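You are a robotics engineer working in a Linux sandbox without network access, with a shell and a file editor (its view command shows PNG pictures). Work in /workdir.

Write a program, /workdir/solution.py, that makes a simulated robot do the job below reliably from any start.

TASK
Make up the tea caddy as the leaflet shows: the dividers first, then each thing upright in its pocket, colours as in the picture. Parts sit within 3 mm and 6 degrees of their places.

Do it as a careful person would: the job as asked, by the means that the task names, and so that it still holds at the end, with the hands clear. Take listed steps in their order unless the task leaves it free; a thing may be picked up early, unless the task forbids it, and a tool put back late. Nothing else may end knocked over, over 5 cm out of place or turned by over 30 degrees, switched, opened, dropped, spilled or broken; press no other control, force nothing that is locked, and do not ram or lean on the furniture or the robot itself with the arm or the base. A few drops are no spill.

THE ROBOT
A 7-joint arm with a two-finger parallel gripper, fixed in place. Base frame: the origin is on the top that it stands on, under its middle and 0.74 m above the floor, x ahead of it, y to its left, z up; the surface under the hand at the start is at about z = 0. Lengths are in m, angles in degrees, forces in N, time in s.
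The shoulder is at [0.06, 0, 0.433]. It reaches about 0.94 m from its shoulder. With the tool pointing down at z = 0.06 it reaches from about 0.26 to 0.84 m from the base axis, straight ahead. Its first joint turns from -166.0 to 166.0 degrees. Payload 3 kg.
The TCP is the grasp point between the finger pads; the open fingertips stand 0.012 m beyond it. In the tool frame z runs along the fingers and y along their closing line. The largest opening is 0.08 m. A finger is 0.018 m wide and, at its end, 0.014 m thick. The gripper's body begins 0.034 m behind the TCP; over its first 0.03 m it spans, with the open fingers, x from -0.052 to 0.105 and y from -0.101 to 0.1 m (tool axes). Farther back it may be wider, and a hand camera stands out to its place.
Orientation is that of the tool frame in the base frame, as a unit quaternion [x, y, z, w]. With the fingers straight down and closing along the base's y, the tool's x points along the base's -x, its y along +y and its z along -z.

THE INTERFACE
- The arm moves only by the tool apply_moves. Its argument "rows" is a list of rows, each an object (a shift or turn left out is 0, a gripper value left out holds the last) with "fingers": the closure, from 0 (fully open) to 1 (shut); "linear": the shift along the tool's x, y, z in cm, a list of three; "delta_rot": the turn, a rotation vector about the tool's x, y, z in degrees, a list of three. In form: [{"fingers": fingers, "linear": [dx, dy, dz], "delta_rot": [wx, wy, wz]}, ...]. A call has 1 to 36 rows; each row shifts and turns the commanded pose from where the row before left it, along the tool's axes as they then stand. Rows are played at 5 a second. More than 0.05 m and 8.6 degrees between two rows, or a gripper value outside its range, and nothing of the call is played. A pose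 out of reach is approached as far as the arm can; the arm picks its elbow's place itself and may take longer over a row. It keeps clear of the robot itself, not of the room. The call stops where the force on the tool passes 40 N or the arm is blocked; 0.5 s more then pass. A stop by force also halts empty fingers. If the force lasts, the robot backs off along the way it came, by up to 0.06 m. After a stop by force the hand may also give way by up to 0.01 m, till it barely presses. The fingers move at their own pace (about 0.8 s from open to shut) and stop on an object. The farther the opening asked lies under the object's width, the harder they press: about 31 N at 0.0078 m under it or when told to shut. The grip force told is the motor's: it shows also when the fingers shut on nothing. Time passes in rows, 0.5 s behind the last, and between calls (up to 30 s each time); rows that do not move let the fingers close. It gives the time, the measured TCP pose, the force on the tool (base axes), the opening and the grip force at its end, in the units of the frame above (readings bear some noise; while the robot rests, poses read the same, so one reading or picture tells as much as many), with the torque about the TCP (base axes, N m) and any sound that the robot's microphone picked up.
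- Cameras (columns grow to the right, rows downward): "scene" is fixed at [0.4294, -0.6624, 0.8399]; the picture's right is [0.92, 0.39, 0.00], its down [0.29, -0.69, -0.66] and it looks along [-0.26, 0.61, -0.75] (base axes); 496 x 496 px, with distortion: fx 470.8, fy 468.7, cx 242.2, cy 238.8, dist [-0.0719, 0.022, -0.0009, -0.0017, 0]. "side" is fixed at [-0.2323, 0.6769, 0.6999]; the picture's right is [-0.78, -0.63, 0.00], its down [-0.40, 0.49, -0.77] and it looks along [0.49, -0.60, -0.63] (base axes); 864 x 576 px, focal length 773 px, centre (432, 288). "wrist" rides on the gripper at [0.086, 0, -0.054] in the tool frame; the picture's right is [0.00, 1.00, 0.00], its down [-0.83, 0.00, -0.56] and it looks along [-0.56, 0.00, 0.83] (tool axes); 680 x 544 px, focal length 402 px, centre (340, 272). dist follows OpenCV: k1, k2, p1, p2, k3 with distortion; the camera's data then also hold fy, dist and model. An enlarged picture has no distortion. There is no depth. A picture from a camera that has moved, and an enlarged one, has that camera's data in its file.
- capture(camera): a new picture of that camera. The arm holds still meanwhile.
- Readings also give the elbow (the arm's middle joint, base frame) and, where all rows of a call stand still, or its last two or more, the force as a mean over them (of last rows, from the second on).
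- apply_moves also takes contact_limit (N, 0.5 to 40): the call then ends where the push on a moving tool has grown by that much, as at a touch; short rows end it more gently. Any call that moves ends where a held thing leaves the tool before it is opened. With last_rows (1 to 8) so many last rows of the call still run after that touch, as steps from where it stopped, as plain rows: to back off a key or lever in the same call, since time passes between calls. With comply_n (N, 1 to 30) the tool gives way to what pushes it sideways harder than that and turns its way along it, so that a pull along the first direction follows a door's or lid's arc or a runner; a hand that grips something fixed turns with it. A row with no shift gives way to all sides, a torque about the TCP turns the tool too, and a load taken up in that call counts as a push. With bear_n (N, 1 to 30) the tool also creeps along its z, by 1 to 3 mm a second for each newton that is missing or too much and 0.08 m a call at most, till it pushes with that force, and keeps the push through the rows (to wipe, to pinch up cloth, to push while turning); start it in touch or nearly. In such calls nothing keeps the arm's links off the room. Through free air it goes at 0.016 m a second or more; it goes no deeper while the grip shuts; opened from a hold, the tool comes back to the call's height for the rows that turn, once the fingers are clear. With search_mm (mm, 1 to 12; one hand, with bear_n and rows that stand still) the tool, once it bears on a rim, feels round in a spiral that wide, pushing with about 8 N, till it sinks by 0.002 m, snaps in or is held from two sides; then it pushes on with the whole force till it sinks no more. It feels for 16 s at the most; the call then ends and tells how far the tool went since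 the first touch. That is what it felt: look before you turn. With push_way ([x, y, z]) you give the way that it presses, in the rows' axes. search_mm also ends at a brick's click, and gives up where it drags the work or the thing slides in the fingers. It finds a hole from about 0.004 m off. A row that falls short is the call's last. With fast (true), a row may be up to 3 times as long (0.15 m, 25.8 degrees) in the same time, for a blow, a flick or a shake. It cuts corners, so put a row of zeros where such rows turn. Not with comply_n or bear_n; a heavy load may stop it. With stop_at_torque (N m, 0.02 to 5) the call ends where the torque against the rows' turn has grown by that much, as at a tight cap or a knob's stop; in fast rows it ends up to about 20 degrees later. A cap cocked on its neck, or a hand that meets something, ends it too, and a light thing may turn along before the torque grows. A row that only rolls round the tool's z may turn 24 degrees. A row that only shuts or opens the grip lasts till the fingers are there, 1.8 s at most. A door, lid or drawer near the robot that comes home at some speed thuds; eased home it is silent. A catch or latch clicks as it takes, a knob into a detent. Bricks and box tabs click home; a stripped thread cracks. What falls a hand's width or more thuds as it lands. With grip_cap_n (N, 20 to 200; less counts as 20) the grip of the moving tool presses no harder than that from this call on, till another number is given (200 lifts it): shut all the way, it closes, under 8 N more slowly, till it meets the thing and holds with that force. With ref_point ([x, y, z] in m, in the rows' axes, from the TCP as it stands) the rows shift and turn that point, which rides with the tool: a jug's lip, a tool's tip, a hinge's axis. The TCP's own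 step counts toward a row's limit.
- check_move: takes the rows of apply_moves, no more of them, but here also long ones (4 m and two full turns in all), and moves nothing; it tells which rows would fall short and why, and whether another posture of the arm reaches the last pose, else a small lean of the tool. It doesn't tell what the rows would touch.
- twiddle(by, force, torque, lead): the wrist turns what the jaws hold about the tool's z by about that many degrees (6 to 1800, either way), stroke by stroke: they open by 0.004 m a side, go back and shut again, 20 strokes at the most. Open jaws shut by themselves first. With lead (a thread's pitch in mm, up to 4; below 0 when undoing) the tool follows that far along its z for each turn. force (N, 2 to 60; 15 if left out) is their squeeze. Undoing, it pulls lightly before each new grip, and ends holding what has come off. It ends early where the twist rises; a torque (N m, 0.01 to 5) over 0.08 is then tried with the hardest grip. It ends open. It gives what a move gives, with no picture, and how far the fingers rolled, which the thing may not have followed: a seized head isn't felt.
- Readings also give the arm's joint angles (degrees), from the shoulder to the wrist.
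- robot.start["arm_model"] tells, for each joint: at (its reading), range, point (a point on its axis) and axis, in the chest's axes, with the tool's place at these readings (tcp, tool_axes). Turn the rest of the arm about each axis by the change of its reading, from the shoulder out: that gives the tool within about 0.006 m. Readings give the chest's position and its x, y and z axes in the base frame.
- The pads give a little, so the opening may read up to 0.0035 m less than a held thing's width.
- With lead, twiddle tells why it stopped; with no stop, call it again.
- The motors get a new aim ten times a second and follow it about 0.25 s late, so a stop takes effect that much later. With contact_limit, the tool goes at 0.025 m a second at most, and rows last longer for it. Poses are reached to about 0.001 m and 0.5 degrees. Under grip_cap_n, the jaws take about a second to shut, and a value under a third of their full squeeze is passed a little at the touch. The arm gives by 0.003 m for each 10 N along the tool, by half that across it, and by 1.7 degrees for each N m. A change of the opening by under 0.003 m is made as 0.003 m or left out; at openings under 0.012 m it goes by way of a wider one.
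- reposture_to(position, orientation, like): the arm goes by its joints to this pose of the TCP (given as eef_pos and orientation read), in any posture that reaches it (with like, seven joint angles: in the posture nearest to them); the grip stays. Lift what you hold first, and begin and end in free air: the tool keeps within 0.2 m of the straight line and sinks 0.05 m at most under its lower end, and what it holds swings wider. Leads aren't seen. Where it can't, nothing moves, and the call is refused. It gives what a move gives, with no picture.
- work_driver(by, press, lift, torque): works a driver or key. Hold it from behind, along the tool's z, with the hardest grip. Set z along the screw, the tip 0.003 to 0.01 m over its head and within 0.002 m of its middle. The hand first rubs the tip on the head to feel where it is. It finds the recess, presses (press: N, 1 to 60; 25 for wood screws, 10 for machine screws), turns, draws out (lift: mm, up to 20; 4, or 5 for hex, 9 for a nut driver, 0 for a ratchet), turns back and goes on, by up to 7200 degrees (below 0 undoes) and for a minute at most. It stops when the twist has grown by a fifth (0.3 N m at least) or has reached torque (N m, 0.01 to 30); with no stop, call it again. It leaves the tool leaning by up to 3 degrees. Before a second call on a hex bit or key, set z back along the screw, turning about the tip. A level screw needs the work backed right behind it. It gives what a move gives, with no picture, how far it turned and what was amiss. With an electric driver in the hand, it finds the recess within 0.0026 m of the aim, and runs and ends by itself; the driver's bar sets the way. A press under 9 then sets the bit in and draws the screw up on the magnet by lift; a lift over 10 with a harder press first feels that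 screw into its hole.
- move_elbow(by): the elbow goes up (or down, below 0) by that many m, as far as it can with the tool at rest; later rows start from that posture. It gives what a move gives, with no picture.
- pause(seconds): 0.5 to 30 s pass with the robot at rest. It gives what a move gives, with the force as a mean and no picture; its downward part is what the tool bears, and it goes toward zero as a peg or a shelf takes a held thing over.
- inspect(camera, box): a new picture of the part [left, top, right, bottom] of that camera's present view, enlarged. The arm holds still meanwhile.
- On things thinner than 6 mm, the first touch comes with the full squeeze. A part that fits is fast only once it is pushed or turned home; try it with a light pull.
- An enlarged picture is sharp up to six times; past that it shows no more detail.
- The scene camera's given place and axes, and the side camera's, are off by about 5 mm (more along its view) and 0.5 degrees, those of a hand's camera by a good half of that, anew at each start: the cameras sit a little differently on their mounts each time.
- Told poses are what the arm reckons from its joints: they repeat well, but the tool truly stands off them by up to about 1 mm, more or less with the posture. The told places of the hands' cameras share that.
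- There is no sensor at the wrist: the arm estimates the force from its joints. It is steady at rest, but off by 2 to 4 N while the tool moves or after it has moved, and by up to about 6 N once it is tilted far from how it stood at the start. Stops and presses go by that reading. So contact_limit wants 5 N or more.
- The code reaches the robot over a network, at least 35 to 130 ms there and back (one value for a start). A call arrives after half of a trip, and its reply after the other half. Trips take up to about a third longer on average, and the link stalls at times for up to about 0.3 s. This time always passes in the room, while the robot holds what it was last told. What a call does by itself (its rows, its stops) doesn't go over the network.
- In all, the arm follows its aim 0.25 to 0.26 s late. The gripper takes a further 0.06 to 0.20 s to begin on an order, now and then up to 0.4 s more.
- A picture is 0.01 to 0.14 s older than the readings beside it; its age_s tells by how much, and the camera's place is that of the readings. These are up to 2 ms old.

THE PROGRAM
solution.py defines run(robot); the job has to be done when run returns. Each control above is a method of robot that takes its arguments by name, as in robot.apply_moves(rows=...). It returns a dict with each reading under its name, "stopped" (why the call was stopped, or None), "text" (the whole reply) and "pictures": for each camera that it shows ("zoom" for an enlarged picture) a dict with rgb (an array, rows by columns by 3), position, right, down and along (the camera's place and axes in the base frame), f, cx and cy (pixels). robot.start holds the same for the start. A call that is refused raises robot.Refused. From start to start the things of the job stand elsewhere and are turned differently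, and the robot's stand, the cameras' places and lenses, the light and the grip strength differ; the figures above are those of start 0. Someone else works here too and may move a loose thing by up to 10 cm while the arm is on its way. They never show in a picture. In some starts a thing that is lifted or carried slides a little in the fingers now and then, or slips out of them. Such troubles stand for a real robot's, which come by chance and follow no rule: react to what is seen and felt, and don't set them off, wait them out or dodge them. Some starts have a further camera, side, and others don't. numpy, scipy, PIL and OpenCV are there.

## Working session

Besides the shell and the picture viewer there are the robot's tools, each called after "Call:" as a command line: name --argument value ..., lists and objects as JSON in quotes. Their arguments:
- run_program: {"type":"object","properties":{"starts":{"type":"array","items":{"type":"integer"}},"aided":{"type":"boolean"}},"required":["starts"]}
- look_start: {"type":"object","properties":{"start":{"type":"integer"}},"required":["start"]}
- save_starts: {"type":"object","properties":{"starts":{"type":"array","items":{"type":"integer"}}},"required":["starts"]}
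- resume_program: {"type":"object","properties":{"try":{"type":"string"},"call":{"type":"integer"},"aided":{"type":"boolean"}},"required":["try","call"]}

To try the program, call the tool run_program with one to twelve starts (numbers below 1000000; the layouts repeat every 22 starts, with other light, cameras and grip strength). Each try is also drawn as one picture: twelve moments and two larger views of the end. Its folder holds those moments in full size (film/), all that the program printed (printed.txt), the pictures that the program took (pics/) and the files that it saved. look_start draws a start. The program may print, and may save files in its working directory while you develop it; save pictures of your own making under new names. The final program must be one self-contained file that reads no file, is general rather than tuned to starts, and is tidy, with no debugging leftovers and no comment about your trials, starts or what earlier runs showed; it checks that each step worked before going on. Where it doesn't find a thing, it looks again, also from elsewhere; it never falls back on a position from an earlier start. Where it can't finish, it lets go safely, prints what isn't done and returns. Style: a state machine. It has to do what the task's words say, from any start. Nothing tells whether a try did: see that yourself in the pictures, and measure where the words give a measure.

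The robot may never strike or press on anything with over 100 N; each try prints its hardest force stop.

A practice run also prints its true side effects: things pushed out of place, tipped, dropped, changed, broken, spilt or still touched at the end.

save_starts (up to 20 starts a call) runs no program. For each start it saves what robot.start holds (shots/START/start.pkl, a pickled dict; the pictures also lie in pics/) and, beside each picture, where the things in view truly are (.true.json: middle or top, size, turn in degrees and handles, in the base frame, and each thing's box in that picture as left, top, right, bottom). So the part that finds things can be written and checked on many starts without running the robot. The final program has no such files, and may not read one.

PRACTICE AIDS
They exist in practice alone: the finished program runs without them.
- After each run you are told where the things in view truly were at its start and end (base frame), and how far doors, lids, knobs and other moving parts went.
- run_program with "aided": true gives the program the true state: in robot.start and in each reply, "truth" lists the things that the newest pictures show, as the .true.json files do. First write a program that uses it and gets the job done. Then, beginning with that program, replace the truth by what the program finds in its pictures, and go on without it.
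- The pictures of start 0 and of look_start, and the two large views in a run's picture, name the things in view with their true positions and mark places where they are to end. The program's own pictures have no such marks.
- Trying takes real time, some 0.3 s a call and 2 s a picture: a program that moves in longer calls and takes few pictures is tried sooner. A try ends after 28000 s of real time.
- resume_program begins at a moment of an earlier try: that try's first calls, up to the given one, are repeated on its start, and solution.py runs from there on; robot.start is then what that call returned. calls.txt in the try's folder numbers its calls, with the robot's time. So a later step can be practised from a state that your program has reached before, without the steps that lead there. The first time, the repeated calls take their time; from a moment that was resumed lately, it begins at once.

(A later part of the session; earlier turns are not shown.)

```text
                                                                                                                                                                                                                                                                                                                                                                                                                                                                                                                                                                                                                                                                                                                                                                                                                                                                                                                                                                                                                                                                                                                                                                                                                                                                                                                                                                                                                                                                         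                                                                                                                                                                                                                                                                                                                                                                                                                                                                                                                                                                                                      

END calls 519 pics 180 t=738 cpu=95

start 127: the program ran to its end; ended at 650 s after 504 calls; force stops 0; side effects: none; picture: runs/032_start127/film.png
truly, at the start (base frame, m): tea caddy middle [0.272, -0.053, 0.016], turned -79.0 degrees; long divider middle [0.39, 0.255, 0.015], turned -90.0 degrees; sugar pot lid middle [0.31, 0.185, 0.018], turned -90.0 degrees; short divider middle [0.34, 0.32, 0.015], turned -90.0 degrees; short divider middle [0.29, 0.32, 0.015], turned -90.0 degrees; purple coffee pod middle [0.306, -0.468, 0.02], turned -78.0 degrees; gold coffee pod middle [0.384, -0.468, 0.02], turned 168.0 degrees; teal coffee pod middle [0.114, -0.471, 0.016], turned 157.0 degrees; sugar pot middle [0.21, 0.185, 0.024], turned -90.0 degrees; pod block middle [0.21, 0.317, 0.021], turned -90.0 degrees; tea cup middle [0.269, -0.258, 0.035], turned 24.0 degrees; tea cup middle [0.273, -0.36, 0.035], turned -90.0 degrees; mint tea carton middle [0.12, -0.392, 0.032], turned 137.0 degrees; breakfast tea carton middle [0.364, -0.406, 0.036], turned 114.0 degrees; camomile tea carton middle [0.37, -0.259, 0.036], turned -90.0 degrees; jasmine tea carton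 middle [0.37, -0.323, 0.036], turned -90.0 degrees
truly, at the end (base frame, m): tea caddy middle [0.309, -0.045, 0.016], turned -79.0 degrees; long divider middle [0.316, -0.044, 0.021], turned -79.0 degrees; sugar pot lid middle [0.282, -0.05, 0.057], turned -80.0 degrees; short divider middle [0.298, 0.012, 0.021], turned 11.0 degrees; short divider middle [0.32, -0.103, 0.021], turned 11.0 degrees; purple coffee pod middle [0.342, -0.039, 0.044], turned -97.0 degrees; gold coffee pod middle [0.337, -0.004, 0.044], turned 148.0 degrees; teal coffee pod middle [0.35, -0.073, 0.044], turned -57.0 degrees; sugar pot middle [0.283, -0.05, 0.03], turned -79.0 degrees; pod block middle [0.343, -0.038, 0.027], turned -79.0 degrees; tea cup middle [0.265, 0.04, 0.041], turned -160.0 degrees; tea cup middle [0.3, -0.142, 0.041], turned 11.0 degrees; mint tea carton middle [0.358, -0.116, 0.042], turned 101.0 degrees; breakfast tea carton middle [0.322, 0.068, 0.042], turned 101.0 degrees; camomile tea carton middle [0.329, 0.036, 0.042], turned -79.0 degrees; jasmine tea carton middle [0.364, -0.146, 0.042], turned -79.0 degrees
                                                                                                                                                                                                                                                                                                                                                                                                                                                                              
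                                                                                                                                                                                                                                                                                                                                                                                                                                                                                                                                                                                                                                                                                                                                                                                                                                                                                                                                                                                                                                                                                                                                                                                                                                                                                                                                                                                                                                                                                                                                                                                                                                                                                                                                                                                                                                                                                                                                                                                                                                                                               

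END calls 504 pics 173 t=650 cpu=81

start 128: the program ran to its end; ended at 594 s after 465 calls; force stops 0; side effects: none; picture: runs/032_start128/film.png
truly, at the start (base frame, m): tea caddy middle [0.295, 0.05, 0.016], turned -91.0 degrees; long divider middle [0.39, 0.355, 0.015], turned -90.0 degrees; sugar pot lid middle [0.31, 0.285, 0.018], turned -90.0 degrees; short divider middle [0.34, 0.42, 0.015], turned -90.0 degrees; short divider middle [0.29, 0.42, 0.015], turned -90.0 degrees; purple coffee pod middle [0.207, -0.315, 0.02], turned -103.0 degrees; gold coffee pod middle [0.245, -0.373, 0.02], turned 122.0 degrees; teal coffee pod middle [0.177, -0.376, 0.02], turned -2.0 degrees; sugar pot middle [0.21, 0.285, 0.024], turned -90.0 degrees; pod block middle [0.21, 0.417, 0.021], turned -90.0 degrees; tea cup middle [0.239, -0.166, 0.035], turned -11.0 degrees; tea cup middle [0.296, -0.264, 0.035], turned -70.0 degrees; mint tea carton middle [0.343, -0.355, 0.036], turned 39.0 degrees; breakfast tea carton middle [0.37, -0.287, 0.036], turned -90.0 degrees; camomile tea carton middle [0.37, -0.159, 0.036], turned -90.0 degrees; jasmine tea carton middle [0.37, -0.223, 0.036], turned -90.0 degrees
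truly, at the end (base frame, m): tea caddy middle [0.295, 0.05, 0.016], turned -91.0 degrees; long divider middle [0.302, 0.05, 0.021], turned -91.0 degrees; sugar pot lid middle [0.27, 0.051, 0.057], turned -91.0 degrees; short divider middle [0.296, 0.108, 0.021], turned -1.0 degrees; short divider middle [0.294, -0.007, 0.021], turned -1.0 degrees; purple coffee pod middle [0.33, 0.051, 0.044], turned -14.0 degrees; gold coffee pod middle [0.331, 0.085, 0.044], turned 16.0 degrees; teal coffee pod middle [0.33, 0.015, 0.044], turned 162.0 degrees; sugar pot middle [0.269, 0.051, 0.03], turned 89.0 degrees; pod block middle [0.33, 0.05, 0.027], turned -91.0 degrees; tea cup middle [0.269, 0.143, 0.041], turned 18.0 degrees; tea cup middle [0.266, -0.043, 0.041], turned -146.0 degrees; mint tea carton middle [0.329, -0.026, 0.042], turned -90.0 degrees; breakfast tea carton middle [0.33, 0.159, 0.042], turned 89.0 degrees; camomile tea carton middle [0.331, 0.126, 0.042], turned -91.0 degrees; jasmine tea carton middle [0.329, -0.058, 0.042], turned 89.0 degrees
                                                                                                                                                                                                                                                                                                                                                                                                                                                                              
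                                                                                                                                                                                                                                                                                                                                                                                                                                                                                                                                                                                                                                                                                                                                                                                                                                                                                                                                                                                                                                                                                                                                                                                                                                                                                                                                                                                                                                                                                                                                                                                                                                                                                                                                                                                                                                                                                                                                                                                                                                                                               

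END calls 465 pics 163 t=594 cpu=83

start 129: the program ran to its end; ended at 624 s after 472 calls; force stops 0; side effects: none; picture: runs/032_start129/film.png
truly, at the start (base frame, m): tea caddy middle [0.252, 0.144, 0.016], turned -86.0 degrees; long divider middle [0.386, 0.465, 0.015], turned -87.0 degrees; sugar pot lid middle [0.309, 0.391, 0.018], turned -87.0 degrees; short divider middle [0.333, 0.528, 0.015], turned -87.0 degrees; short divider middle [0.283, 0.525, 0.015], turned -87.0 degrees; purple coffee pod middle [0.112, -0.231, 0.016], turned -85.0 degrees; gold coffee pod middle [0.178, -0.241, 0.02], turned 116.0 degrees; teal coffee pod middle [0.3, -0.232, 0.02], turned -51.0 degrees; sugar pot middle [0.209, 0.387, 0.024], turned -87.0 degrees; pod block middle [0.203, 0.519, 0.021], turned -87.0 degrees; tea cup middle [0.238, -0.058, 0.035], turned 114.0 degrees; tea cup middle [0.273, -0.16, 0.035], turned -90.0 degrees; mint tea carton middle [0.362, -0.238, 0.036], turned -33.0 degrees; breakfast tea carton middle [0.239, -0.264, 0.036], turned -166.0 degrees; camomile tea carton middle [0.37, -0.059, 0.036], turned -90.0 degrees; jasmine tea carton middle [0.37, -0.123, 0.036], turned -90.0 degrees
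truly, at the end (base frame, m): tea caddy middle [0.291, 0.148, 0.016], turned -85.0 degrees; long divider middle [0.299, 0.148, 0.021], turned 95.0 degrees; sugar pot lid middle [0.265, 0.146, 0.057], turned -85.0 degrees; short divider middle [0.296, 0.09, 0.021], turned 5.0 degrees; short divider middle [0.286, 0.206, 0.021], turned 5.0 degrees; purple coffee pod middle [0.327, 0.149, 0.044], turned -20.0 degrees; gold coffee pod middle [0.324, 0.185, 0.044], turned -179.0 degrees; teal coffee pod middle [0.33, 0.115, 0.044], turned 59.0 degrees; sugar pot middle [0.265, 0.146, 0.03], turned -85.0 degrees; pod block middle [0.327, 0.15, 0.027], turned -85.0 degrees; tea cup middle [0.256, 0.238, 0.041], turned -106.0 degrees; tea cup middle [0.272, 0.054, 0.041], turned -25.0 degrees; mint tea carton middle [0.332, 0.075, 0.042], turned -85.0 degrees; breakfast tea carton middle [0.317, 0.259, 0.042], turned -85.0 degrees; camomile tea carton middle [0.32, 0.227, 0.042], turned 95.0 degrees; jasmine tea carton middle [0.335, 0.043, 0.042], turned -85.0 degrees
                                                                                                                                                                                                                                                                                                                                                                                                                                                                              
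                                                                                                                                                                                                                                                                                                                                                                                                                                                                                                                                                                                                                                                                                                                                                                                                                                                                                                                                                                                                                                                                                                                                                                                                                                                                                                                                                                                                                                                                                                                                                                                                                                                                                                                                                                                                                                                                                                                                                                                                                                                                               

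END calls 472 pics 164 t=624 cpu=78

start 130: the program ran to its end; ended at 643 s after 496 calls; force stops 0; side effects: none; picture: runs/032_start130/film.png
truly, at the start (base frame, m): tea caddy middle [0.267, 0.145, 0.016], turned -95.0 degrees; long divider middle [0.389, 0.45, 0.015], turned -91.0 degrees; sugar pot lid middle [0.309, 0.381, 0.018], turned -91.0 degrees; short divider middle [0.34, 0.516, 0.015], turned -91.0 degrees; short divider middle [0.29, 0.516, 0.015], turned -91.0 degrees; purple coffee pod middle [0.209, -0.194, 0.02], turned -174.0 degrees; gold coffee pod middle [0.369, -0.195, 0.02], turned 138.0 degrees; teal coffee pod middle [0.115, -0.216, 0.016], turned -18.0 degrees; sugar pot middle [0.209, 0.382, 0.024], turned -91.0 degrees; pod block middle [0.21, 0.514, 0.021], turned -91.0 degrees; tea cup middle [0.273, -0.07, 0.035], turned -90.0 degrees; tea cup middle [0.273, -0.16, 0.035], turned -90.0 degrees; mint tea carton middle [0.37, -0.251, 0.036], turned -90.0 degrees; breakfast tea carton middle [0.276, -0.263, 0.036], turned -110.0 degrees; camomile tea carton middle [0.37, -0.059, 0.036], turned -90.0 degrees; jasmine tea carton middle [0.37, -0.123, 0.036], turned -90.0 degrees
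truly, at the end (base frame, m): tea caddy middle [0.305, 0.142, 0.016], turned -95.0 degrees; long divider middle [0.313, 0.141, 0.021], turned -95.0 degrees; sugar pot lid middle [0.279, 0.144, 0.057], turned -95.0 degrees; short divider middle [0.311, 0.2, 0.021], turned -5.0 degrees; short divider middle [0.3, 0.084, 0.021], turned -5.0 degrees; purple coffee pod middle [0.34, 0.14, 0.044], turned -128.0 degrees; gold coffee pod middle [0.343, 0.176, 0.044], turned -92.0 degrees; teal coffee pod middle [0.337, 0.103, 0.044], turned -23.0 degrees; sugar pot middle [0.279, 0.144, 0.03], turned -95.0 degrees; pod block middle [0.34, 0.139, 0.027], turned -95.0 degrees; tea cup middle [0.285, 0.236, 0.041], turned 40.0 degrees; tea cup middle [0.27, 0.052, 0.041], turned -50.0 degrees; mint tea carton middle [0.334, 0.063, 0.042], turned -95.0 degrees; breakfast tea carton middle [0.349, 0.248, 0.042], turned -95.0 degrees; camomile tea carton middle [0.347, 0.217, 0.042], turned -95.0 degrees; jasmine tea carton middle [0.33, 0.031, 0.042], turned -95.0 degrees
                                                                                                                                                                                                                                                                                                                                                                                                                                                                              
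                                                                                                                                                                                                                                                                                                                                                                                                                                                                                                                                                                                                                                                                                                                                                                                                                                                                                                                                                                                                                                                                                                                                                                                                                                                                                                                                                                                                                                                                                                                                                                                                                                                                                                                                                                                                                                                                                                                                                                                                                                                                               

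END calls 496 pics 173 t=642 cpu=77

start 131: the program ran to its end; ended at 833 s after 650 calls; force stops 0; side effects: none; picture: runs/032_start131/film.png
truly, at the start (base frame, m): tea caddy middle [0.308, -0.085, 0.016], turned 45.0 degrees; long divider middle [0.598, 0.046, 0.015], turned -135.0 degrees; sugar pot lid middle [0.491, 0.053, 0.018], turned -135.0 degrees; short divider middle [0.608, 0.127, 0.015], turned -135.0 degrees; short divider middle [0.573, 0.163, 0.015], turned -135.0 degrees; purple coffee pod middle [-0.004, -0.288, 0.02], turned -55.0 degrees; gold coffee pod middle [0.036, -0.38, 0.02], turned 52.0 degrees; teal coffee pod middle [-0.051, -0.22, 0.016], turned 164.0 degrees; sugar pot middle [0.421, 0.124, 0.024], turned -135.0 degrees; pod block middle [0.514, 0.217, 0.021], turned -135.0 degrees; tea cup middle [0.157, -0.235, 0.035], turned 118.0 degrees; tea cup middle [0.086, -0.329, 0.035], turned -29.0 degrees; mint tea carton middle [0.084, -0.439, 0.036], turned -135.0 degrees; breakfast tea carton middle [0.129, -0.394, 0.036], turned -135.0 degrees; camomile tea carton middle [0.22, -0.303, 0.036], turned -135.0 degrees; jasmine tea carton middle [0.175, -0.349, 0.036], turned -135.0 degrees
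truly, at the end (base frame, m): tea caddy middle [0.308, -0.085, 0.016], turned 45.0 degrees; long divider middle [0.304, -0.08, 0.021], turned -135.0 degrees; sugar pot lid middle [0.327, -0.103, 0.057], turned -134.0 degrees; short divider middle [0.349, -0.043, 0.021], turned 135.0 degrees; short divider middle [0.267, -0.126, 0.021], turned 135.0 degrees; purple coffee pod middle [0.284, -0.061, 0.044], turned 10.0 degrees; gold coffee pod middle [0.26, -0.086, 0.044], turned 83.0 degrees; teal coffee pod middle [0.309, -0.035, 0.044], turned -31.0 degrees; sugar pot middle [0.327, -0.104, 0.03], turned -134.0 degrees; pod block middle [0.284, -0.061, 0.027], turned -135.0 degrees; tea cup middle [0.262, -0.169, 0.041], turned 148.0 degrees; tea cup middle [0.392, -0.037, 0.041], turned 62.0 degrees; mint tea carton middle [0.338, -0.005, 0.042], turned 45.0 degrees; breakfast tea carton middle [0.207, -0.138, 0.042], turned -135.0 degrees; camomile tea carton middle [0.23, -0.115, 0.042], turned -134.0 degrees; jasmine tea carton middle [0.361, 0.017, 0.042], turned -135.0 degrees
                                                                                                                                                                                                                                                                                                                                                                                                                                                                              
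                                                                                                                                                                                                                                                                                                                                                                                                                                                                                                                                                                                                                                                                                                                                                                                                                                                                                                                                                                                                                                                                                                                                                                                                                                                                                                                                                                                                                                                                                                                                                                                                                                                                                                                                                                                                                                                                                                                                                                                                                                                                               

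END calls 650 pics 220 t=833 cpu=90

start 132: the program ran to its end; ended at 627 s after 461 calls; force stops 0; side effects: none; picture: runs/032_start132/film.png
truly, at the start (base frame, m): tea caddy middle [0.282, 0.048, 0.016], turned -87.0 degrees; long divider middle [0.39, 0.355, 0.015], turned -90.0 degrees; sugar pot lid middle [0.31, 0.285, 0.018], turned -90.0 degrees; short divider middle [0.34, 0.42, 0.015], turned -90.0 degrees; short divider middle [0.29, 0.42, 0.015], turned -90.0 degrees; purple coffee pod middle [0.375, -0.364, 0.02], turned 89.0 degrees; gold coffee pod middle [0.102, -0.414, 0.016], turned -68.0 degrees; teal coffee pod middle [0.134, -0.297, 0.016], turned -96.0 degrees; sugar pot middle [0.21, 0.285, 0.024], turned -90.0 degrees; pod block middle [0.21, 0.417, 0.021], turned -90.0 degrees; tea cup middle [0.269, -0.15, 0.035], turned -18.0 degrees; tea cup middle [0.273, -0.26, 0.035], turned -90.0 degrees; mint tea carton middle [0.276, -0.336, 0.036], turned 84.0 degrees; breakfast tea carton middle [0.188, -0.327, 0.036], turned -164.0 degrees; camomile tea carton middle [0.37, -0.159, 0.036], turned -90.0 degrees; jasmine tea carton middle [0.37, -0.223, 0.036], turned -90.0 degrees
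truly, at the end (base frame, m): tea caddy middle [0.282, 0.048, 0.016], turned -87.0 degrees; long divider middle [0.29, 0.048, 0.021], turned -87.0 degrees; sugar pot lid middle [0.257, 0.047, 0.057], turned -87.0 degrees; short divider middle [0.28, 0.106, 0.021], turned 3.0 degrees; short divider middle [0.285, -0.01, 0.021], turned 3.0 degrees; purple coffee pod middle [0.319, 0.049, 0.044], turned 76.0 degrees; gold coffee pod middle [0.316, 0.085, 0.044], turned -6.0 degrees; teal coffee pod middle [0.319, 0.014, 0.044], turned -4.0 degrees; sugar pot middle [0.256, 0.047, 0.03], turned -87.0 degrees; pod block middle [0.318, 0.05, 0.027], turned -87.0 degrees; tea cup middle [0.25, 0.139, 0.041], turned -15.0 degrees; tea cup middle [0.26, -0.046, 0.041], turned 138.0 degrees; mint tea carton middle [0.321, -0.026, 0.042], turned 93.0 degrees; breakfast tea carton middle [0.311, 0.159, 0.042], turned -87.0 degrees; camomile tea carton middle [0.313, 0.127, 0.042], turned -87.0 degrees; jasmine tea carton middle [0.322, -0.058, 0.042], turned -87.0 degrees
                                                                                                                                                                                                                                                                                                                                                                                                                                                                              
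                                                                                                                                                                                                                                                                                                                                                                                                                                                                                                                                                                                                                                                                                                                                                                                                                                                                                                                                                                                                                                                                                                                                                                                                                                                                                                                                                                                                                                                                                                                                                                                                                                                                                                                                                                                                                                                                                                                                                                                                                                                                               

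END calls 461 pics 161 t=627 cpu=78

start 138: the program ran to its end; ended at 709 s after 536 calls; force stops 0; side effects: none; picture: runs/032_start138/film.png
truly, at the start (base frame, m): tea caddy middle [0.262, -0.252, 0.016], turned -92.0 degrees; long divider middle [0.39, 0.055, 0.015], turned -90.0 degrees; sugar pot lid middle [0.31, -0.015, 0.018], turned -90.0 degrees; short divider middle [0.34, 0.12, 0.015], turned -90.0 degrees; short divider middle [0.29, 0.12, 0.015], turned -90.0 degrees; purple coffee pod middle [0.19, -0.555, 0.02], turned -90.0 degrees; gold coffee pod middle [0.19, -0.655, 0.02], turned -90.0 degrees; teal coffee pod middle [0.118, -0.678, 0.016], turned 148.0 degrees; sugar pot middle [0.21, -0.015, 0.024], turned -90.0 degrees; pod block middle [0.21, 0.117, 0.021], turned -90.0 degrees; tea cup middle [0.229, -0.449, 0.035], turned 93.0 degrees; tea cup middle [0.273, -0.56, 0.035], turned -90.0 degrees; mint tea carton middle [0.347, -0.644, 0.036], turned 23.0 degrees; breakfast tea carton middle [0.257, -0.629, 0.036], turned 69.0 degrees; camomile tea carton middle [0.37, -0.459, 0.036], turned -90.0 degrees; jasmine tea carton middle [0.37, -0.523, 0.036], turned -90.0 degrees
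truly, at the end (base frame, m): tea caddy middle [0.29, -0.252, 0.016], turned -92.0 degrees; long divider middle [0.297, -0.252, 0.021], turned -92.0 degrees; sugar pot lid middle [0.262, -0.251, 0.057], turned -92.0 degrees; short divider middle [0.292, -0.195, 0.021], turned -2.0 degrees; short divider middle [0.289, -0.31, 0.021], turned -2.0 degrees; purple coffee pod middle [0.324, -0.254, 0.044], turned -92.0 degrees; gold coffee pod middle [0.326, -0.218, 0.044], turned 73.0 degrees; teal coffee pod middle [0.323, -0.289, 0.044], turned -124.0 degrees; sugar pot middle [0.262, -0.251, 0.03], turned 89.0 degrees; pod block middle [0.324, -0.253, 0.027], turned 88.0 degrees; tea cup middle [0.265, -0.159, 0.041], turned 30.0 degrees; tea cup middle [0.259, -0.344, 0.041], turned -137.0 degrees; mint tea carton middle [0.323, -0.329, 0.042], turned 88.0 degrees; breakfast tea carton middle [0.329, -0.146, 0.042], turned 88.0 degrees; camomile tea carton middle [0.328, -0.178, 0.042], turned -92.0 degrees; jasmine tea carton middle [0.321, -0.363, 0.042], turned -92.0 degrees
                                                                                                                                                                                                                                                                                                                                                                                                                                                                              
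                                                                                                                                                                                                                                                                                                                                                                                                                                                                                                                                                                                                                                                                                                                                                                                                                                                                                                                                                                                                                                                                                                                                                                                                                                                                                                                                                                                                                                                                                                                                                                                                                                                                                                                                                                                                                                                                                                                                                                                                                                                                               

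END calls 536 pics 191 t=709 cpu=90
```

```bash
cd /workdir; grep -H "^FINAL" runs/032*/printed.txt | cut -c1-120; python3 summ.py runs/032* | grep -v "caddy sup \[0.4" | grep -v "held sup" | cut -c1-150 | head -90
```

```text
runs/032_start122/printed.txt:FINAL OK worst 1.4
runs/032_start123/printed.txt:FINAL OK worst 2.0
runs/032_start124/printed.txt:FINAL OK worst 1.7
runs/032_start125/printed.txt:FINAL OK worst 2.2
runs/032_start126/printed.txt:FINAL OK worst 2.3
runs/032_start127/printed.txt:FINAL OK worst 2.3
runs/032_start128/printed.txt:FINAL OK worst 2.3
runs/032_start129/printed.txt:FINAL OK worst 2.5
runs/032_start130/printed.txt:FINAL OK worst 1.7
runs/032_start131/printed.txt:FINAL OK worst 1.9
runs/032_start132/printed.txt:FINAL OK worst 2.4
runs/032_start138/printed.txt:FINAL OK worst 1.6
== runs/032_start122
   right divider None  facing 0.0
   pod block None
   FIND  #24 t=34 cpu=20
   INSERT left divider #107 circles 1.2@19.8
   APPROACH red carton #254 |  p90 red carton sup [0.8 0.84] len 303 moved [-2.59 -0.43 0.27 0.39] err [-1.72 0.04 -0.96] yaw -0.58 tilt 0.07/0
   INSERT sugar pot #382 circles 1.2@19.8 1.8@19.8 2.4@19.2
   RELEASE sugar pot #394 |  p143 sugar pot sup [0.57 0.56] len 689 moved [ 2.54 -0.18 0.43 -0.17] err [-0.78 0.85 0.05] yaw -0.25 tilt 0.90/0
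   The tea caddy is made up. 
   FINAL OK worst 1.4 
   END calls 493 pics 176 t=664 cpu=77 refused 3
== runs/032_start123
   APPROACH right cup #420 |  p149 right cup sup [0.02 0.03] len 412 moved [0. 0. 0. 0.] err [ 63.4 -39.88 -1.18] yaw 0.00 tilt 0.13/0
   APPROACH right cup #420 > right cup: not where it was 
   FIND  #425 t=566 cpu=68
   The tea caddy is made up. 
   FINAL OK worst 2.0 
   END calls 478 pics 166 t=642 cpu=81 refused 6
== runs/032_start124
   plan caddy grip [ 0. 64. 32.] yaw 360 lean 12 cost 176 spot
   SLIDE caddy #32 t=68 cpu=22
   INSERT blue carton #302 circles 1.2@19.8
   The tea caddy is made up. 
   FINAL OK worst 1.7 
   END calls 466 pics 165 t=627 cpu=76 refused 5
== runs/032_start125
   right divider None  facing 0.0
   pod block None
   teal pod None
   green carton None
   right cup None
   FIND  #23 t=29 cpu=21
   INSERT long divider #69 circles 1.2@19.8 1.8@19.8 2.4@19.2 3.0@18.6 1.2@9.4 1.8@9.4 2.4@8.8 3.0@8.2
   ALIGN long divider #97 |  p35 caddy sup [0.56 0.57] len 1178 moved [ 0.22 -2.53 0.06 -0.11] err [ 1.22 0.53 -0.66] yaw 0.23 tilt 0.12/0
   APPROACH sugar pot #395 |  p141 sugar pot sup [0.23 0.56] len 821 moved [-3.68 -2.18 1.35 0.18] err [ 0.82 -0.52 -0.72] yaw 0.02 tilt 0.07/0
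   RELEASE lid #446 > lid: not in its place 
   APPROACH lid #450 |  p161 lid sup [0.82 0.82] len 382 moved [ 0.68 2.5 -1.05 -0.61] err [ 1.04 -0.09 -0. ] yaw -0.41 tilt 0.08/0
   The tea caddy is made up. 
   FINAL OK worst 2.2 
   END calls 542 pics 193 t=724 cpu=90 refused 5
== runs/032_start126
   right divider None  facing 0.0
   FIND  #23 t=31 cpu=22
   INSERT long divider #50 circles 1.2@19.8
   INSERT right divider #108 circles 1.2@19.8
   APPROACH gold pod #171 |  p62 gold pod sup [0.43 0.32] len 51 moved [-0.71 -0.41 -0.11 0. ] err [250.2 73.1 1.89] yaw 0.00 tilt 0.01/0
   APPROACH gold pod #171 |  p63 gold pod sup [0.34 0.56] len 22 moved [ 3.18 -0.73 -0.04 0. ] err [253.39 72.37 1.84] yaw 0.00 tilt 0.00/0
   GRASP gold pod #177 > gold pod: the fingers did not close on it 
   FIND  #181 t=261 cpu=39
   CHOOSE  #194 |  p68 gold pod sup [0.25 0.39] len 104 moved [0. 0. 0. 0.] err [290.45 106.33 3.73] yaw 0.00 tilt 86.66/0
   FIND  #197 t=286 cpu=42
   APPROACH yellow carton #298 |  p104 yellow carton sup [0.09 0.21] len 303 moved [0. 0. 0. 0.] err [-16.18 -2.52 -0.88] yaw -9.83 tilt 0.26/0
   APPROACH yellow carton #298 > yellow carton: not where it was 
   FIND  #304 t=435 cpu=57
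   The tea caddy is made up. 
   FINAL OK worst 2.3 
   END calls 519 pics 180 t=738 cpu=95 refused 3
== runs/032_start127
   right divider None  facing 0.0
   FIND  #23 t=29 cpu=20
   plan caddy grip [ 0. 64. 32.] yaw 180 lean 12 cost 167 spot
   SLIDE caddy #59 t=94 cpu=22
   INSERT blue carton #350 circles 1.2@19.8
   The tea caddy is made up. 
   FINAL OK worst 2.3 
   END calls 504 pics 173 t=650 cpu=81 refused 11
== runs/032_start128
   INSERT green carton #338 circles 1.2@19.8
   APPROACH sugar pot #349 |  p122 sugar pot sup [0.45 0.45] len 676 moved [-0.12 0.12 -0.14 -0.15] err [-0.24 0.5 -0.87] yaw -0.04 tilt 0.23/0
   The tea caddy is made up. 
   FINAL OK worst 2.3 
   END calls 465 pics 163 t=594 cpu=83 refused 10
== runs/032_start129
   plan caddy grip [ 0. 64. 32.] yaw 360 lean 12 cost 146 spot
   SLIDE caddy #32 t=67 cpu=23
   The tea caddy is made up. 
   FINAL OK worst 2.5 
   END calls 472 pics 164 t=624 cpu=78 refused 8
== runs/032_start130
   left divider None  facing 0.0
   right divider None  facing 0.0
   pod block None
   FIND  #23 t=29 cpu=19
   plan caddy grip [ 0. 64. 32.] yaw 360 lean 12 cost 192 spot
   SLIDE caddy #64 t=102 cpu=24
   The tea caddy is made up. 
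   FINAL OK worst 1.7 
   END calls 496 pics 173 t=642 cpu=77 refused 5
== runs/032_start131
   teal pod None
```

```bash
cd /workdir && python3 summ.py runs/032_start131 runs/032_start132 runs/032_start138 | grep -v "caddy sup \[0.4" | grep -v "held sup" | cut -c1-150; sed -n 1,32p runs/032_start126/printed.txt | cut -c1-150; cat src/40_detect.py
```

```text
== runs/032_start131
   teal pod None
   FIND  #23 t=31 cpu=22
   FIND  #55 t=92 cpu=24
   INSERT long divider #90 circles 1.2@7.8
   CARRY right divider #146 > right divider: no way to its place 
   CARRY green carton #403 > green carton: no way to its place 
   APPROACH sugar pot #459 |  p156 sugar pot sup [0.39 0.39] len 667 moved [0. 0. 0. 0.] err [-2.06 1.46 -1.1 ] yaw 0.01 tilt 0.07/0
   APPROACH sugar pot #459 > sugar pot: not where it was 
   FIND  #467 t=600 cpu=59
   APPROACH sugar pot #474 |  p159 sugar pot sup [0.55 0.58] len 767 moved [-1.89 -1.98 -2.85 0.09] err [-0.95 1.32 -0.02] yaw 0.10 tilt 0.23/0
   APPROACH sugar pot #474 |  p160 sugar pot sup [0.45 0.46] len 576 moved [ 0.12 -0.8 -1.07 0.22] err [-0.81 0.54 -1.09] yaw 0.32 tilt 0.21/0
   CARRY sugar pot #486 > sugar pot: no way to its place 
   RELEASE sugar pot #500 |  p169 sugar pot sup [0.3 0.3] len 767 moved [0. 0. 0. 0.] err [ 0.78 -0.29 -0.93] yaw -0.62 tilt 0.00/0
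   APPROACH sugar pot #506 |  p171 sugar pot sup [0.27 0.3 ] len 829 moved [0. 0. 0. 0.] err [ 0.15 0.01 -0.53] yaw -0.41 tilt 3.27/0
   APPROACH sugar pot #506 > sugar pot: not where it was 
   FIND  #511 t=652 cpu=63
   APPROACH sugar pot #518 |  p174 sugar pot sup [0.25 0.27] len 821 moved [0. 0. 0. 0.] err [0.41 1.98 2.22] yaw -0.46 tilt 5.21/0
   APPROACH sugar pot #518 > sugar pot: not where it was 
   FIND  #523 t=667 cpu=64
   APPROACH sugar pot #530 |  p177 sugar pot sup [0.43 0.44] len 807 moved [ 1.54 1.33 -2.36 -0.03] err [-0.28 0.75 -0.88] yaw -0.52 tilt 0.06/0
   APPROACH sugar pot #530 |  p178 sugar pot sup [0.37 0.39] len 571 moved [ 0.5 -0.47 -0.87 0.02] err [ 0.21 0.28 -1.75] yaw -0.50 tilt 0.08/0
   RELEASE sugar pot #554 |  p186 sugar pot sup [0.39 0.39] len 695 moved [-0.2 0.71 0.03 0.32] err [-0.41 1.71 -0.97] yaw -0.10 tilt 0.51/0
   RELEASE right cup #633 |  p216 right cup sup [0.27 0.27] len 411 moved [0. 0. 0. 0.] err [-0.02 0.12 -0.65] yaw 0.00 tilt 0.34/0
   The tea caddy is made up. 
   FINAL OK worst 1.9 
   END calls 650 pics 220 t=833 cpu=90 refused 20
== runs/032_start132
   The tea caddy is made up. 
   FINAL OK worst 2.4 
   END calls 461 pics 161 t=627 cpu=78 refused 4
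== runs/032_start138
   teal pod None
   FIND  #24 t=31 cpu=21
   plan caddy grip [ 0. 64. 32.] yaw 360 lean -0 cost 38 spot
   SLIDE caddy #47 t=83 cpu=22
   plan yellow carton grip [ 0.  0. 58.] yaw 360 lean -0 cost 18 spot
   APPROACH gold pod #241 |  p85 gold pod sup [0.03 0.04] len 90 moved [0. 0. 0. 0.] err [175.9 169.15 -2. ] yaw 0.00 tilt 0.00/0
   APPROACH gold pod #241 > gold pod: not where it was 
   FIND  #246 t=345 cpu=59
   plan green carton grip [ 0.  0. 65.] yaw 270 lean -0 cost 203 spot
   The tea caddy is made up. 
   FINAL OK worst 1.6 
   END calls 536 pics 191 t=709 cpu=90 refused 1
SURVEY  #0 t=0 cpu=0 
   mount [ 2.41 -1.36  1.26  0.39 -0.09 -0.33]
   caddy [281.44 -53.07  -1.29] -82.5 facing 14.4
   leaflet [442.36 -46.44   2.76] -90.5 
   tub [ 298.15 -588.86   -2.63] 179.9 
   long divider [389.86 256.64   2.73] 90.1 
   left divider [339.36 321.54   4.44] -89.6 facing 0.6
   right divider None  facing 0.0
   pod block [209.87 318.32   3.13] 90.2 
   purple pod [ 190.99 -353.77    1.94] 0.0 
   gold pod [ 362.91 -281.49    2.  ] 0.0 
   teal pod [ 335.22 -454.54    2.07] 0.0 
   red carton [ 371.18 -386.01    1.91] 89.6 
   yellow carton [ 370.9  -257.64    3.12] 90.2 
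   blue carton [ 371.03 -321.71    2.71] 90.5 
   green carton [ 265.97 -451.04    2.11] -2.0 
   sugar pot [209.99 186.55   3.14] -89.8 
   lid [310.02 186.77   4.05] 90.2 
   left cup [ 273.8  -268.45    2.78] -0.4 
   right cup [ 262.97 -358.33    3.11] 0.0 
CHOOSE  #23 t=31 cpu=22 
FIND  #23 t=31 cpu=22 
CHOOSE  #30 t=60 cpu=23 
   plan long divider grip [ 0.  0. 22.] yaw 360 lean -0 cost 132 
APPROACH long divider #30 t=60 cpu=23 
   p10 long divider sup [0.77 0.78] len 479 moved [ 0.98 -0.32 -0.09 -0.05] err [ 0.84  1.32 -1.35] yaw 0.07 tilt 0.03/0
   p11 long divider sup [0.82 0.82] len 456 moved [-0.11 -0.32 -0.    0.03] err [ 0.73  0.99 -1.35] yaw 0.10 tilt 0.03/0
GRASP long divider #37 t=71 cpu=23 
   p13 held sup [0.8  0.81] gap 4.2 d [ 0.23 -0.12 -0.   -0.18  0.16 -0.19] err [ 0.74  0.82 -1.13] yaw 0.07 tilt 0.10/0
   p14 held sup [0.74 0.76] gap 4.2 d [ 0.24 -0.01  0.01 -0.18  0.17 -0.28] err [ 0.44  0.5  -1.26] yaw 0.14 tilt 0.11/0
CARRY long divider #43 t=77 cpu=24 
ALIGN long divider #46 t=82 cpu=24 
# --------------------------------------------------------------- detection

TRAY = 4 * MM


class Features:
    """What a search needs of a view: colours, straight lines and the directions of edges."""

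    def __init__(self, view):
        self.view, self.masks = view, {}
        self.hsv = cv2.cvtColor(cv2.GaussianBlur(view.image, (0, 0), 0.8), cv2.COLOR_RGB2HSV)
        self.free = np.ones(self.hsv.shape[:2], np.uint8)
        for solid in placed(view.tool, finger_solids(view.gap, 2 * MM)):
            corners = view.project(moved(solid.pose, lattice(*[(-h, h) for h in solid.half])))[0]
            cv2.fillConvexPoly(self.free, cv2.convexHull(corners.astype(np.int32)), 0)
        self.free[[0, -1]] = self.free[:, [0, -1]] = 0

    @cached_property
    def grain(self):
        """Per pixel, a number whose angle is twice the gradient's and whose size nears 1 on a clear edge."""
        smooth = cv2.GaussianBlur(vivid(self.view.image), (0, 0), 0.8)
        slope = (cv2.Sobel(smooth, -1, 1, 0) + 1j * cv2.Sobel(smooth, -1, 0, 1)) / 8
        doubled = (slope ** 2).sum(2)
        doubled /= np.abs(doubled) + (0.08 * (cv2.blur(smooth.mean(2), (5, 5)) + 18)) ** 2
        return ndimage.gaussian_filter(doubled, 0.7) * self.free

    @cached_property
    def segments(self):
        shades = (16 * np.sqrt(vivid(self.view.image).clip(0, 250))).astype(np.uint8)
        found = [cv2.createLineSegmentDetector().detect(shades[..., channel].copy())[0] for channel in (0, 2)]
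        return np.vstack([np.empty((0, 2, 2))] + [ends.reshape(-1, 2, 2) for ends in found if ends is not None])

    def mask(self, colour):
        if colour not in self.masks:
            self.masks[colour] = colour.matches(self.hsv) * self.free
        return self.masks[colour]

    def ground(self, pixels, height):
        """Where the rays of these pixels meet a level plane."""
        camera = self.view.camera
        rays = (pixels - self.view.centre) / self.view.focal @ camera[:3, :2].T + camera[:3, 2]
        return camera[:2, 3] + rays[..., :2] * (camera[2, 3] - height) / np.maximum(-rays[..., 2:], 0.05)

    def guesses(self, shape, colour, foot):
        """Rows of x, y and yaw that put a side of the shape on a line, or its round top on its colour."""
        if not shape.sides:
            rows, columns = np.nonzero(self.mask(colour)[::2, ::2])
            return np.c_[self.ground(2.0 * np.c_[columns, rows], foot + shape.size[2]), np.zeros(len(rows))]
        out = []
        for side in shape.sides:
            span, ends = side[1] - side[0], self.ground(self.segments, foot + side[0, 2])
            ends = np.vstack([ends, ends[:, ::-1]])
            run, length = ends[:, 1] - ends[:, 0], np.linalg.norm(span)
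            spare = length - np.linalg.norm(run, axis=1)
            slides = np.arange(-length / 2, length / 2, max(2.5 * MM, length / 80))
            fitting = (spare > -0.15 * length) & (spare < 0.75 * length) & (length > 0.01)
            which, slide = np.nonzero((np.abs(slides) < np.abs(spare)[:, None] / 2 + 4 * MM) & fitting[:, None])
            yaws = np.degrees(np.arctan2(run[which, 1], run[which, 0]) - np.arctan2(span[1], span[0]))
            middles = ends[which].mean(1) + unit(run[which]) * slides[slide, None]
            out.append(np.c_[middles - (turn(2, yaws) @ side.mean(0))[:, :2], yaws])
        return np.vstack(out)

    def pixels(self, guesses, points):
        """Where a shape's points show for each guess, as complex numbers."""
        yaws, (x, y, z) = np.radians(guesses[:, 2]), points.T
        terms = np.c_[guesses[:, :2], np.cos(yaws), np.sin(yaws), np.ones(len(yaws))].astype(np.float32)
        back, none = inverse(self.view.camera)[:3], np.zeros(len(points))
        one = none + 1
        world = np.array([[one, none, none, none], [none, one, none, none], [x, y, none, none],
                          [-y, x, none, none], [none, none, z, one]])
        across, down, depth = terms @ np.einsum("ij,tjp->itp", back, world).astype(np.float32)
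        return (across + 1j * down) * (self.view.focal / np.maximum(depth, 1e-3)) + complex(*self.view.centre)

    def index(self, pixels):
        width, height = self.view.size
        return (pixels.imag + 0.5).clip(0, height - 1).astype(int), (pixels.real + 0.5).clip(0, width - 1).astype(int)

    def coloured(self, guesses, points, colour):
        """For each guess, the share of these points that have the colour."""
        index = self.index(self.pixels(guesses, points))
        return self.mask(colour)[index].sum(1) / np.maximum(self.free[index].sum(1), 0.5 * len(points))

    def candidates(self, shape, colour, foot, allowed, count=3):
        """The poses, among the allowed, at which the picture looks most like the shape."""
        guesses = self.guesses(shape, colour, foot)
        points, tangents = shape.edges["point"] + foot * Z, shape.edges["tangent"]
        score = self.coloured(guesses, shape.skin + foot * Z, colour)
        upper = (shape.edges["normals"][..., 2].max(1) > 0.3) | shape.edges["outline"]
        for axis, least in enumerate((0.55, 0.12)):
            guesses, score = guesses[score > least], score[score > least]
            group = np.flatnonzero(upper & (np.abs(tangents[:, axis]) > 0.45))
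            group = group[::max(1, len(group) // 14)]
            pixels = self.pixels(guesses, points[group])
            along = np.conj(self.pixels(guesses, points[group] + 2 * MM * tangents[group]) - pixels)
            index = self.index(pixels)
            match = -(self.grain[index] * along ** 2).real / (np.abs(along) ** 2 + 1e-6)
            score *= 0.1 + np.maximum(match.sum(1), 0) / np.maximum(self.free[index].sum(1), 0.6 * len(group))
        order = np.argsort(-score)[:5000]
        guesses, out = guesses[order[(score[order] > 0.05) & allowed(guesses[order, :2])]], []
        while len(guesses) and len(out) < count:
            out.append(flat(*guesses[0, :2], foot, guesses[0, 2]))
            guesses = guesses[np.linalg.norm(guesses[:, :2] - guesses[0, :2], axis=1) > 0.012]
        return out


def credit(sighting, shape, colour):
    """How much a sighting speaks for the thing being there; below 0 it speaks against it."""
    features, skin = sighting.view.features, moved(sighting.pose, shape.skin)
    index = features.index(features.pixels(np.zeros((1, 3)), skin))
    shown = features.free[index]
    share = features.mask(colour)[index].sum() / max(shown.sum(), 1)
    weight = min(1, 5 * sighting.length / (shape.edges["length"] @ shape.edges["trust"]), 2 * shown.mean())
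    return (sighting.support * min(1, share / 0.85) - 0.35) * weight


def facing_by_gaps(sighting, shape, others):
    """Above 0 if the shape's gaps show where the sighting has them, below 0 if they show on the other side."""
    view, axis, total = sighting.view, shape.gap_axis, 0.0
    for gap in shape.gaps:
        strip = gap + np.array([-1, 0, 1])[:, None, None] * SLOT_WIDTH * MM * axis
        spots = moved(sighting.pose, np.vstack([strip, strip * (1 - 2 * axis)]))
        if view.sees(spots.reshape(-1, 3), placed(sighting.pose, shape.solids) + others).all():
            colours = vivid(view.sample(view.project(spots)[0])).mean(1).reshape(2, 3, 3)
            here, opposite = np.linalg.norm(np.diff(colours, axis=1), axis=2).min(1)
            total += (here - opposite) / (colours.mean() + 18)
    return total


def facing_by_prints(sighting, shape, others):
    """Above 0 if the shape's lettering shows where the sighting has it, below 0 if it shows at the other end."""
    view, total = sighting.view, 0.0
    for rows in shape.prints:
        spots = moved(sighting.pose, [rows, rows * (1, 1, -1) + shape.size * Z])
        outward = sighting.pose[:3, :3] @ unit(rows.mean((0, 1)) * (1, 1, 0))
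        if outward @ unit(view.camera[:3, 3] - spots.mean((0, 1, 2))) > 0.35 and view.sees(spots.reshape(-1, 3), others).all():
            colours = np.array([view.sample(pixels) for pixels in view.project(spots)[0]])
            paleness = (colours.min(3) + 8) / (colours.max(3) + 8)
            here, opposite = (paleness - np.median(paleness, 2, keepdims=True)).std((1, 2))
            total += (here - opposite) / (here + opposite + 0.01)
    return total


def detect(views, witnesses, model, outline, stance, others, allowed, tilt, drift):
    """The places where the views may show a thing in a stance, each as its credit and its sightings.

    The witnesses are further views that only confirm.  The tilt is how many degrees it may be out of its
    stance, and the drift how many mm the views may disagree by.
    """
    found, shape, colour = [], model.shape, model.colour
    for view in views:
        for spot in view.features.candidates(outline, colour, TRAY / 2, allowed):
            if any(distance(spot @ stance, group[0].pose)[0] < (drift + 3) * MM for _, group in found):
                continue
            first = fit(view, model, spot @ stance, doubt(2, 2, tilt, 2), others)
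            if credit(first, shape, colour) > 0 and allowed((first.pose @ inverse(stance))[None, :2, 3])[0]:
                group = [first] + [fit(other, model, first.pose, doubt(drift, 2, tilt, 1), others)
                                   for other in views + witnesses if other is not view]
                credits = np.array([credit(sighting, shape, colour) for sighting in group])
                found.append((credits.sum(), list(compress(group, credits > 0))))
    return found
```

```bash
cd /workdir && cat devr.py crop.py; grep -n -A14 "^RELEASE lid" runs/032_start125/printed.txt | cut -c1-170 | head -24;  grep -n -B9 "^RELEASE lid" runs/032_start125/printed.txt | cut -c1-170 | head -10
```

```text
from devv import *
import lib
def run_log(p):
    L=pickle.load(open(p+'/log.pkl','rb')); files=sorted(f for f in glob.glob(p+'/pics/*.png') if not os.path.basename(f).startswith('000'))
    files.sort(key=lambda f:int(os.path.basename(f).split('_')[0]))
    for l in L: l['file']=files[l['pic']-1]
    return {l['pic']:l for l in L}
def view_of(l,mount=None): return View(loadpic(l['file']),l['tool'],l['gap'],l['mount'] if mount is None else mount)
SHAPES={t.name:t.shape for t in Table().things}
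def things_of(l,held=True):
    T=[[n,SHAPES[n],P] for n,P in l['poses'].items() if P is not None]
    if l['in_hand'] is not None:
        for t in T:
            if t[0]==l['part']: t[2]=l['tool']@l['in_hand']
    return T
def show(p,pics,name='v/s.png',cols=2,draw=True,gain=0.6,crop=None,up=1):
    L=run_log(p); ims=[]
    for k in pics:
        v=view_of(L[k]); im=overlay(v,things_of(L[k]) if draw else [],gain,up)
        if crop: im=im[crop[1]*up:crop[3]*up,crop[0]*up:crop[2]*up]
        ims.append(im)
    grid(ims,cols,name,pics)

def table_of(l):
    T=Table()
    for t in T.things: t.loose_pose=l['poses'].get(t.name); t.facing=5
    for p in T.parts:
        if p.pose is not None and (p.holder is T.caddy or p.holder.seated): p.settle()
    return T
from devr import *
def crops(run,items,name='v/s.png',cols=4,half=0.06,size=340,gain=0.7):
    """items: (pic, point, things)"""
    L=run_log(run); ims=[]
    for k,pt,things in items:
        v=view_of(L[k]); up=3; im=overlay(v,things,gain,up); (x,y),d=v.project(np.array(pt)); h=int(half*402/d*up); x,y=int(x*up),int(y*up)
        im=np.pad(im,((900,900),(900,900),(0,0)))[max(y+900-h,0):y+900+h,max(x+900-h,0):x+900+h]
        ims.append(cv2.resize(im,(size,size),interpolation=cv2.INTER_AREA))
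    grid(ims,cols,name,[i[0] for i in items])
def seen(run,name,cond):
    L=run_log(run); out=[]
    for k,l in L.items():
        for t in l['truth'] or []:
            if name in t['name'] and cond(t) and l['in_hand'] is None:
                cam=(l['tool']@l['mount']); loc=moved(inverse(cam),t['centre'])
                if abs(loc[0]/loc[2])<0.75 and abs(loc[1]/loc[2])<0.6: out.append((k,t['centre'],round(float(np.linalg.norm(loc)),2),t['tilt']))
    return out
314:RELEASE lid #446 t=593 cpu=65 
315-   p160 lid sup [0.73 0.73] len 391 moved [-0.51 -1.66  1.11  0.35] err [ 0.48 -3.02  1.04] yaw 0.19 tilt 1.94/0
316-   p160 caddy sup [0.6 0.6] len 1862 moved [-0.05  0.24 -0.45 -0.08] err [ 1.04  0.12 -0.45] yaw 0.13 tilt 0.37/0
317-lid: not in its place
318-CHOOSE lid #450 t=597 cpu=66 
319-   plan lid grip [ 0.  0. 27.] yaw 195 lean 12 cost 220 
320-APPROACH lid #450 t=597 cpu=67 
321-   p161 lid sup [0.82 0.82] len 382 moved [ 0.68  2.5  -1.05 -0.61] err [ 1.04 -0.09 -0.  ] yaw -0.41 tilt 0.08/0
322-   p162 lid sup [0.71 0.71] len 326 moved [-0.07 -0.47 -0.01  0.13] err [ 0.96 -0.56 -0.01] yaw -0.28 tilt 0.08/0
323-GRASP lid #457 t=607 cpu=68 
324-   p164 held sup [0.8  0.78] gap 17.3 d [ 0.22  0.22 -0.07 -0.1  -0.15  0.08] err [ 1.12  0.04 -0.05] yaw -0.58 tilt 0.07/0
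325-   p165 held sup [0.75 0.74] gap 17.3 d [ 0.28  0.27 -0.04 -0.03 -0.17  0.04] err [ 0.96  0.38 -0.51] yaw 0.47 tilt 0.07/0
326-CARRY lid #463 t=612 cpu=68 
327-ALIGN lid #465 t=615 cpu=68 
328-   p166 held sup [0.73 0.72] gap 17.3 d [ 0.28  0.26 -0.04 -0.02 -0.17  0.06] err [1.55 0.34 0.29] yaw -0.03 tilt 0.53/1
--
335:RELEASE lid #474 t=623 cpu=69 
336-   p170 lid sup [0.69 0.64] len 374 moved [-0.08  0.53  0.6   0.02] err [1.08 1.52 0.38] yaw -0.07 tilt 0.67/0
337-   p170 caddy sup [0.5 0.5] len 2137 moved [ 0.1   0.3  -0.38 -0.04] err [ 1.58  0.83 -0.53] yaw 0.23 tilt 0.24/0
338-   seat [-0.75 -0.08  0.    0.    0.    0.06]
339-CHOOSE lid #477 t=625 cpu=69 
340-   plan left cup grip [ 0.  0. 65.] yaw 150 lean -0 cost 309 
341-APPROACH left cup #477 t=625 cpu=78 
342-   p171 left cup sup [0.77 0.78] len 417 moved [-0.08 -0.65  1.13  0.  ] err [ 1.47 -0.24  0.62] yaw 0.00 tilt 0.13/0
305-   #434 reposture_to REFUSED it found no way there; nothing moved [ 52.4  21.2   1.8 147.5 127.3   0.7  46.7] -> [  31.9    17.29    2.02  155.91  140.12   -8.07 -124
306-ALIGN lid #437 t=584 cpu=64 
307-   p156 held sup [0.72 0.74] gap 16.9 d [-0.37  0.39  0.06  0.06  0.17 -0.13] err [ 0.44 -0.26 -0.02] yaw -0.27 tilt 0.37/0
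308-   p156 caddy sup [0.62 0.62] len 1513 moved [-0.7   0.05 -0.44 -0.06] err [ 1.02 -0.09 -0.66] yaw 0.10 tilt 0.30/0
309-   p157 held sup [0.75 0.77] gap 16.9 d [-0.49  0.48 -0.1   0.09  0.13 -0.03] err [ 0.89 -0.48  0.41] yaw -0.36 tilt 0.36/0
310-   p157 caddy sup [0.59 0.59] len 1161 moved [ 0.11 -0.03  0.66  0.11] err [ 1.14 -0.09  0.  ] yaw 0.21 tilt 0.21/0
311-INSERT lid #441 t=588 cpu=65 
312-   #446 apply_moves stopped: stopped in row 4: touch z=0.0698 F=[-0.4, 0.8, -1.1] gap=0.0173
313-   inserted [-0.34  0.47  0.33  0.09  0.1  -0.11] F [-0.4, 0.8, -1.1]
314:RELEASE lid #446 t=593 cpu=65 
```

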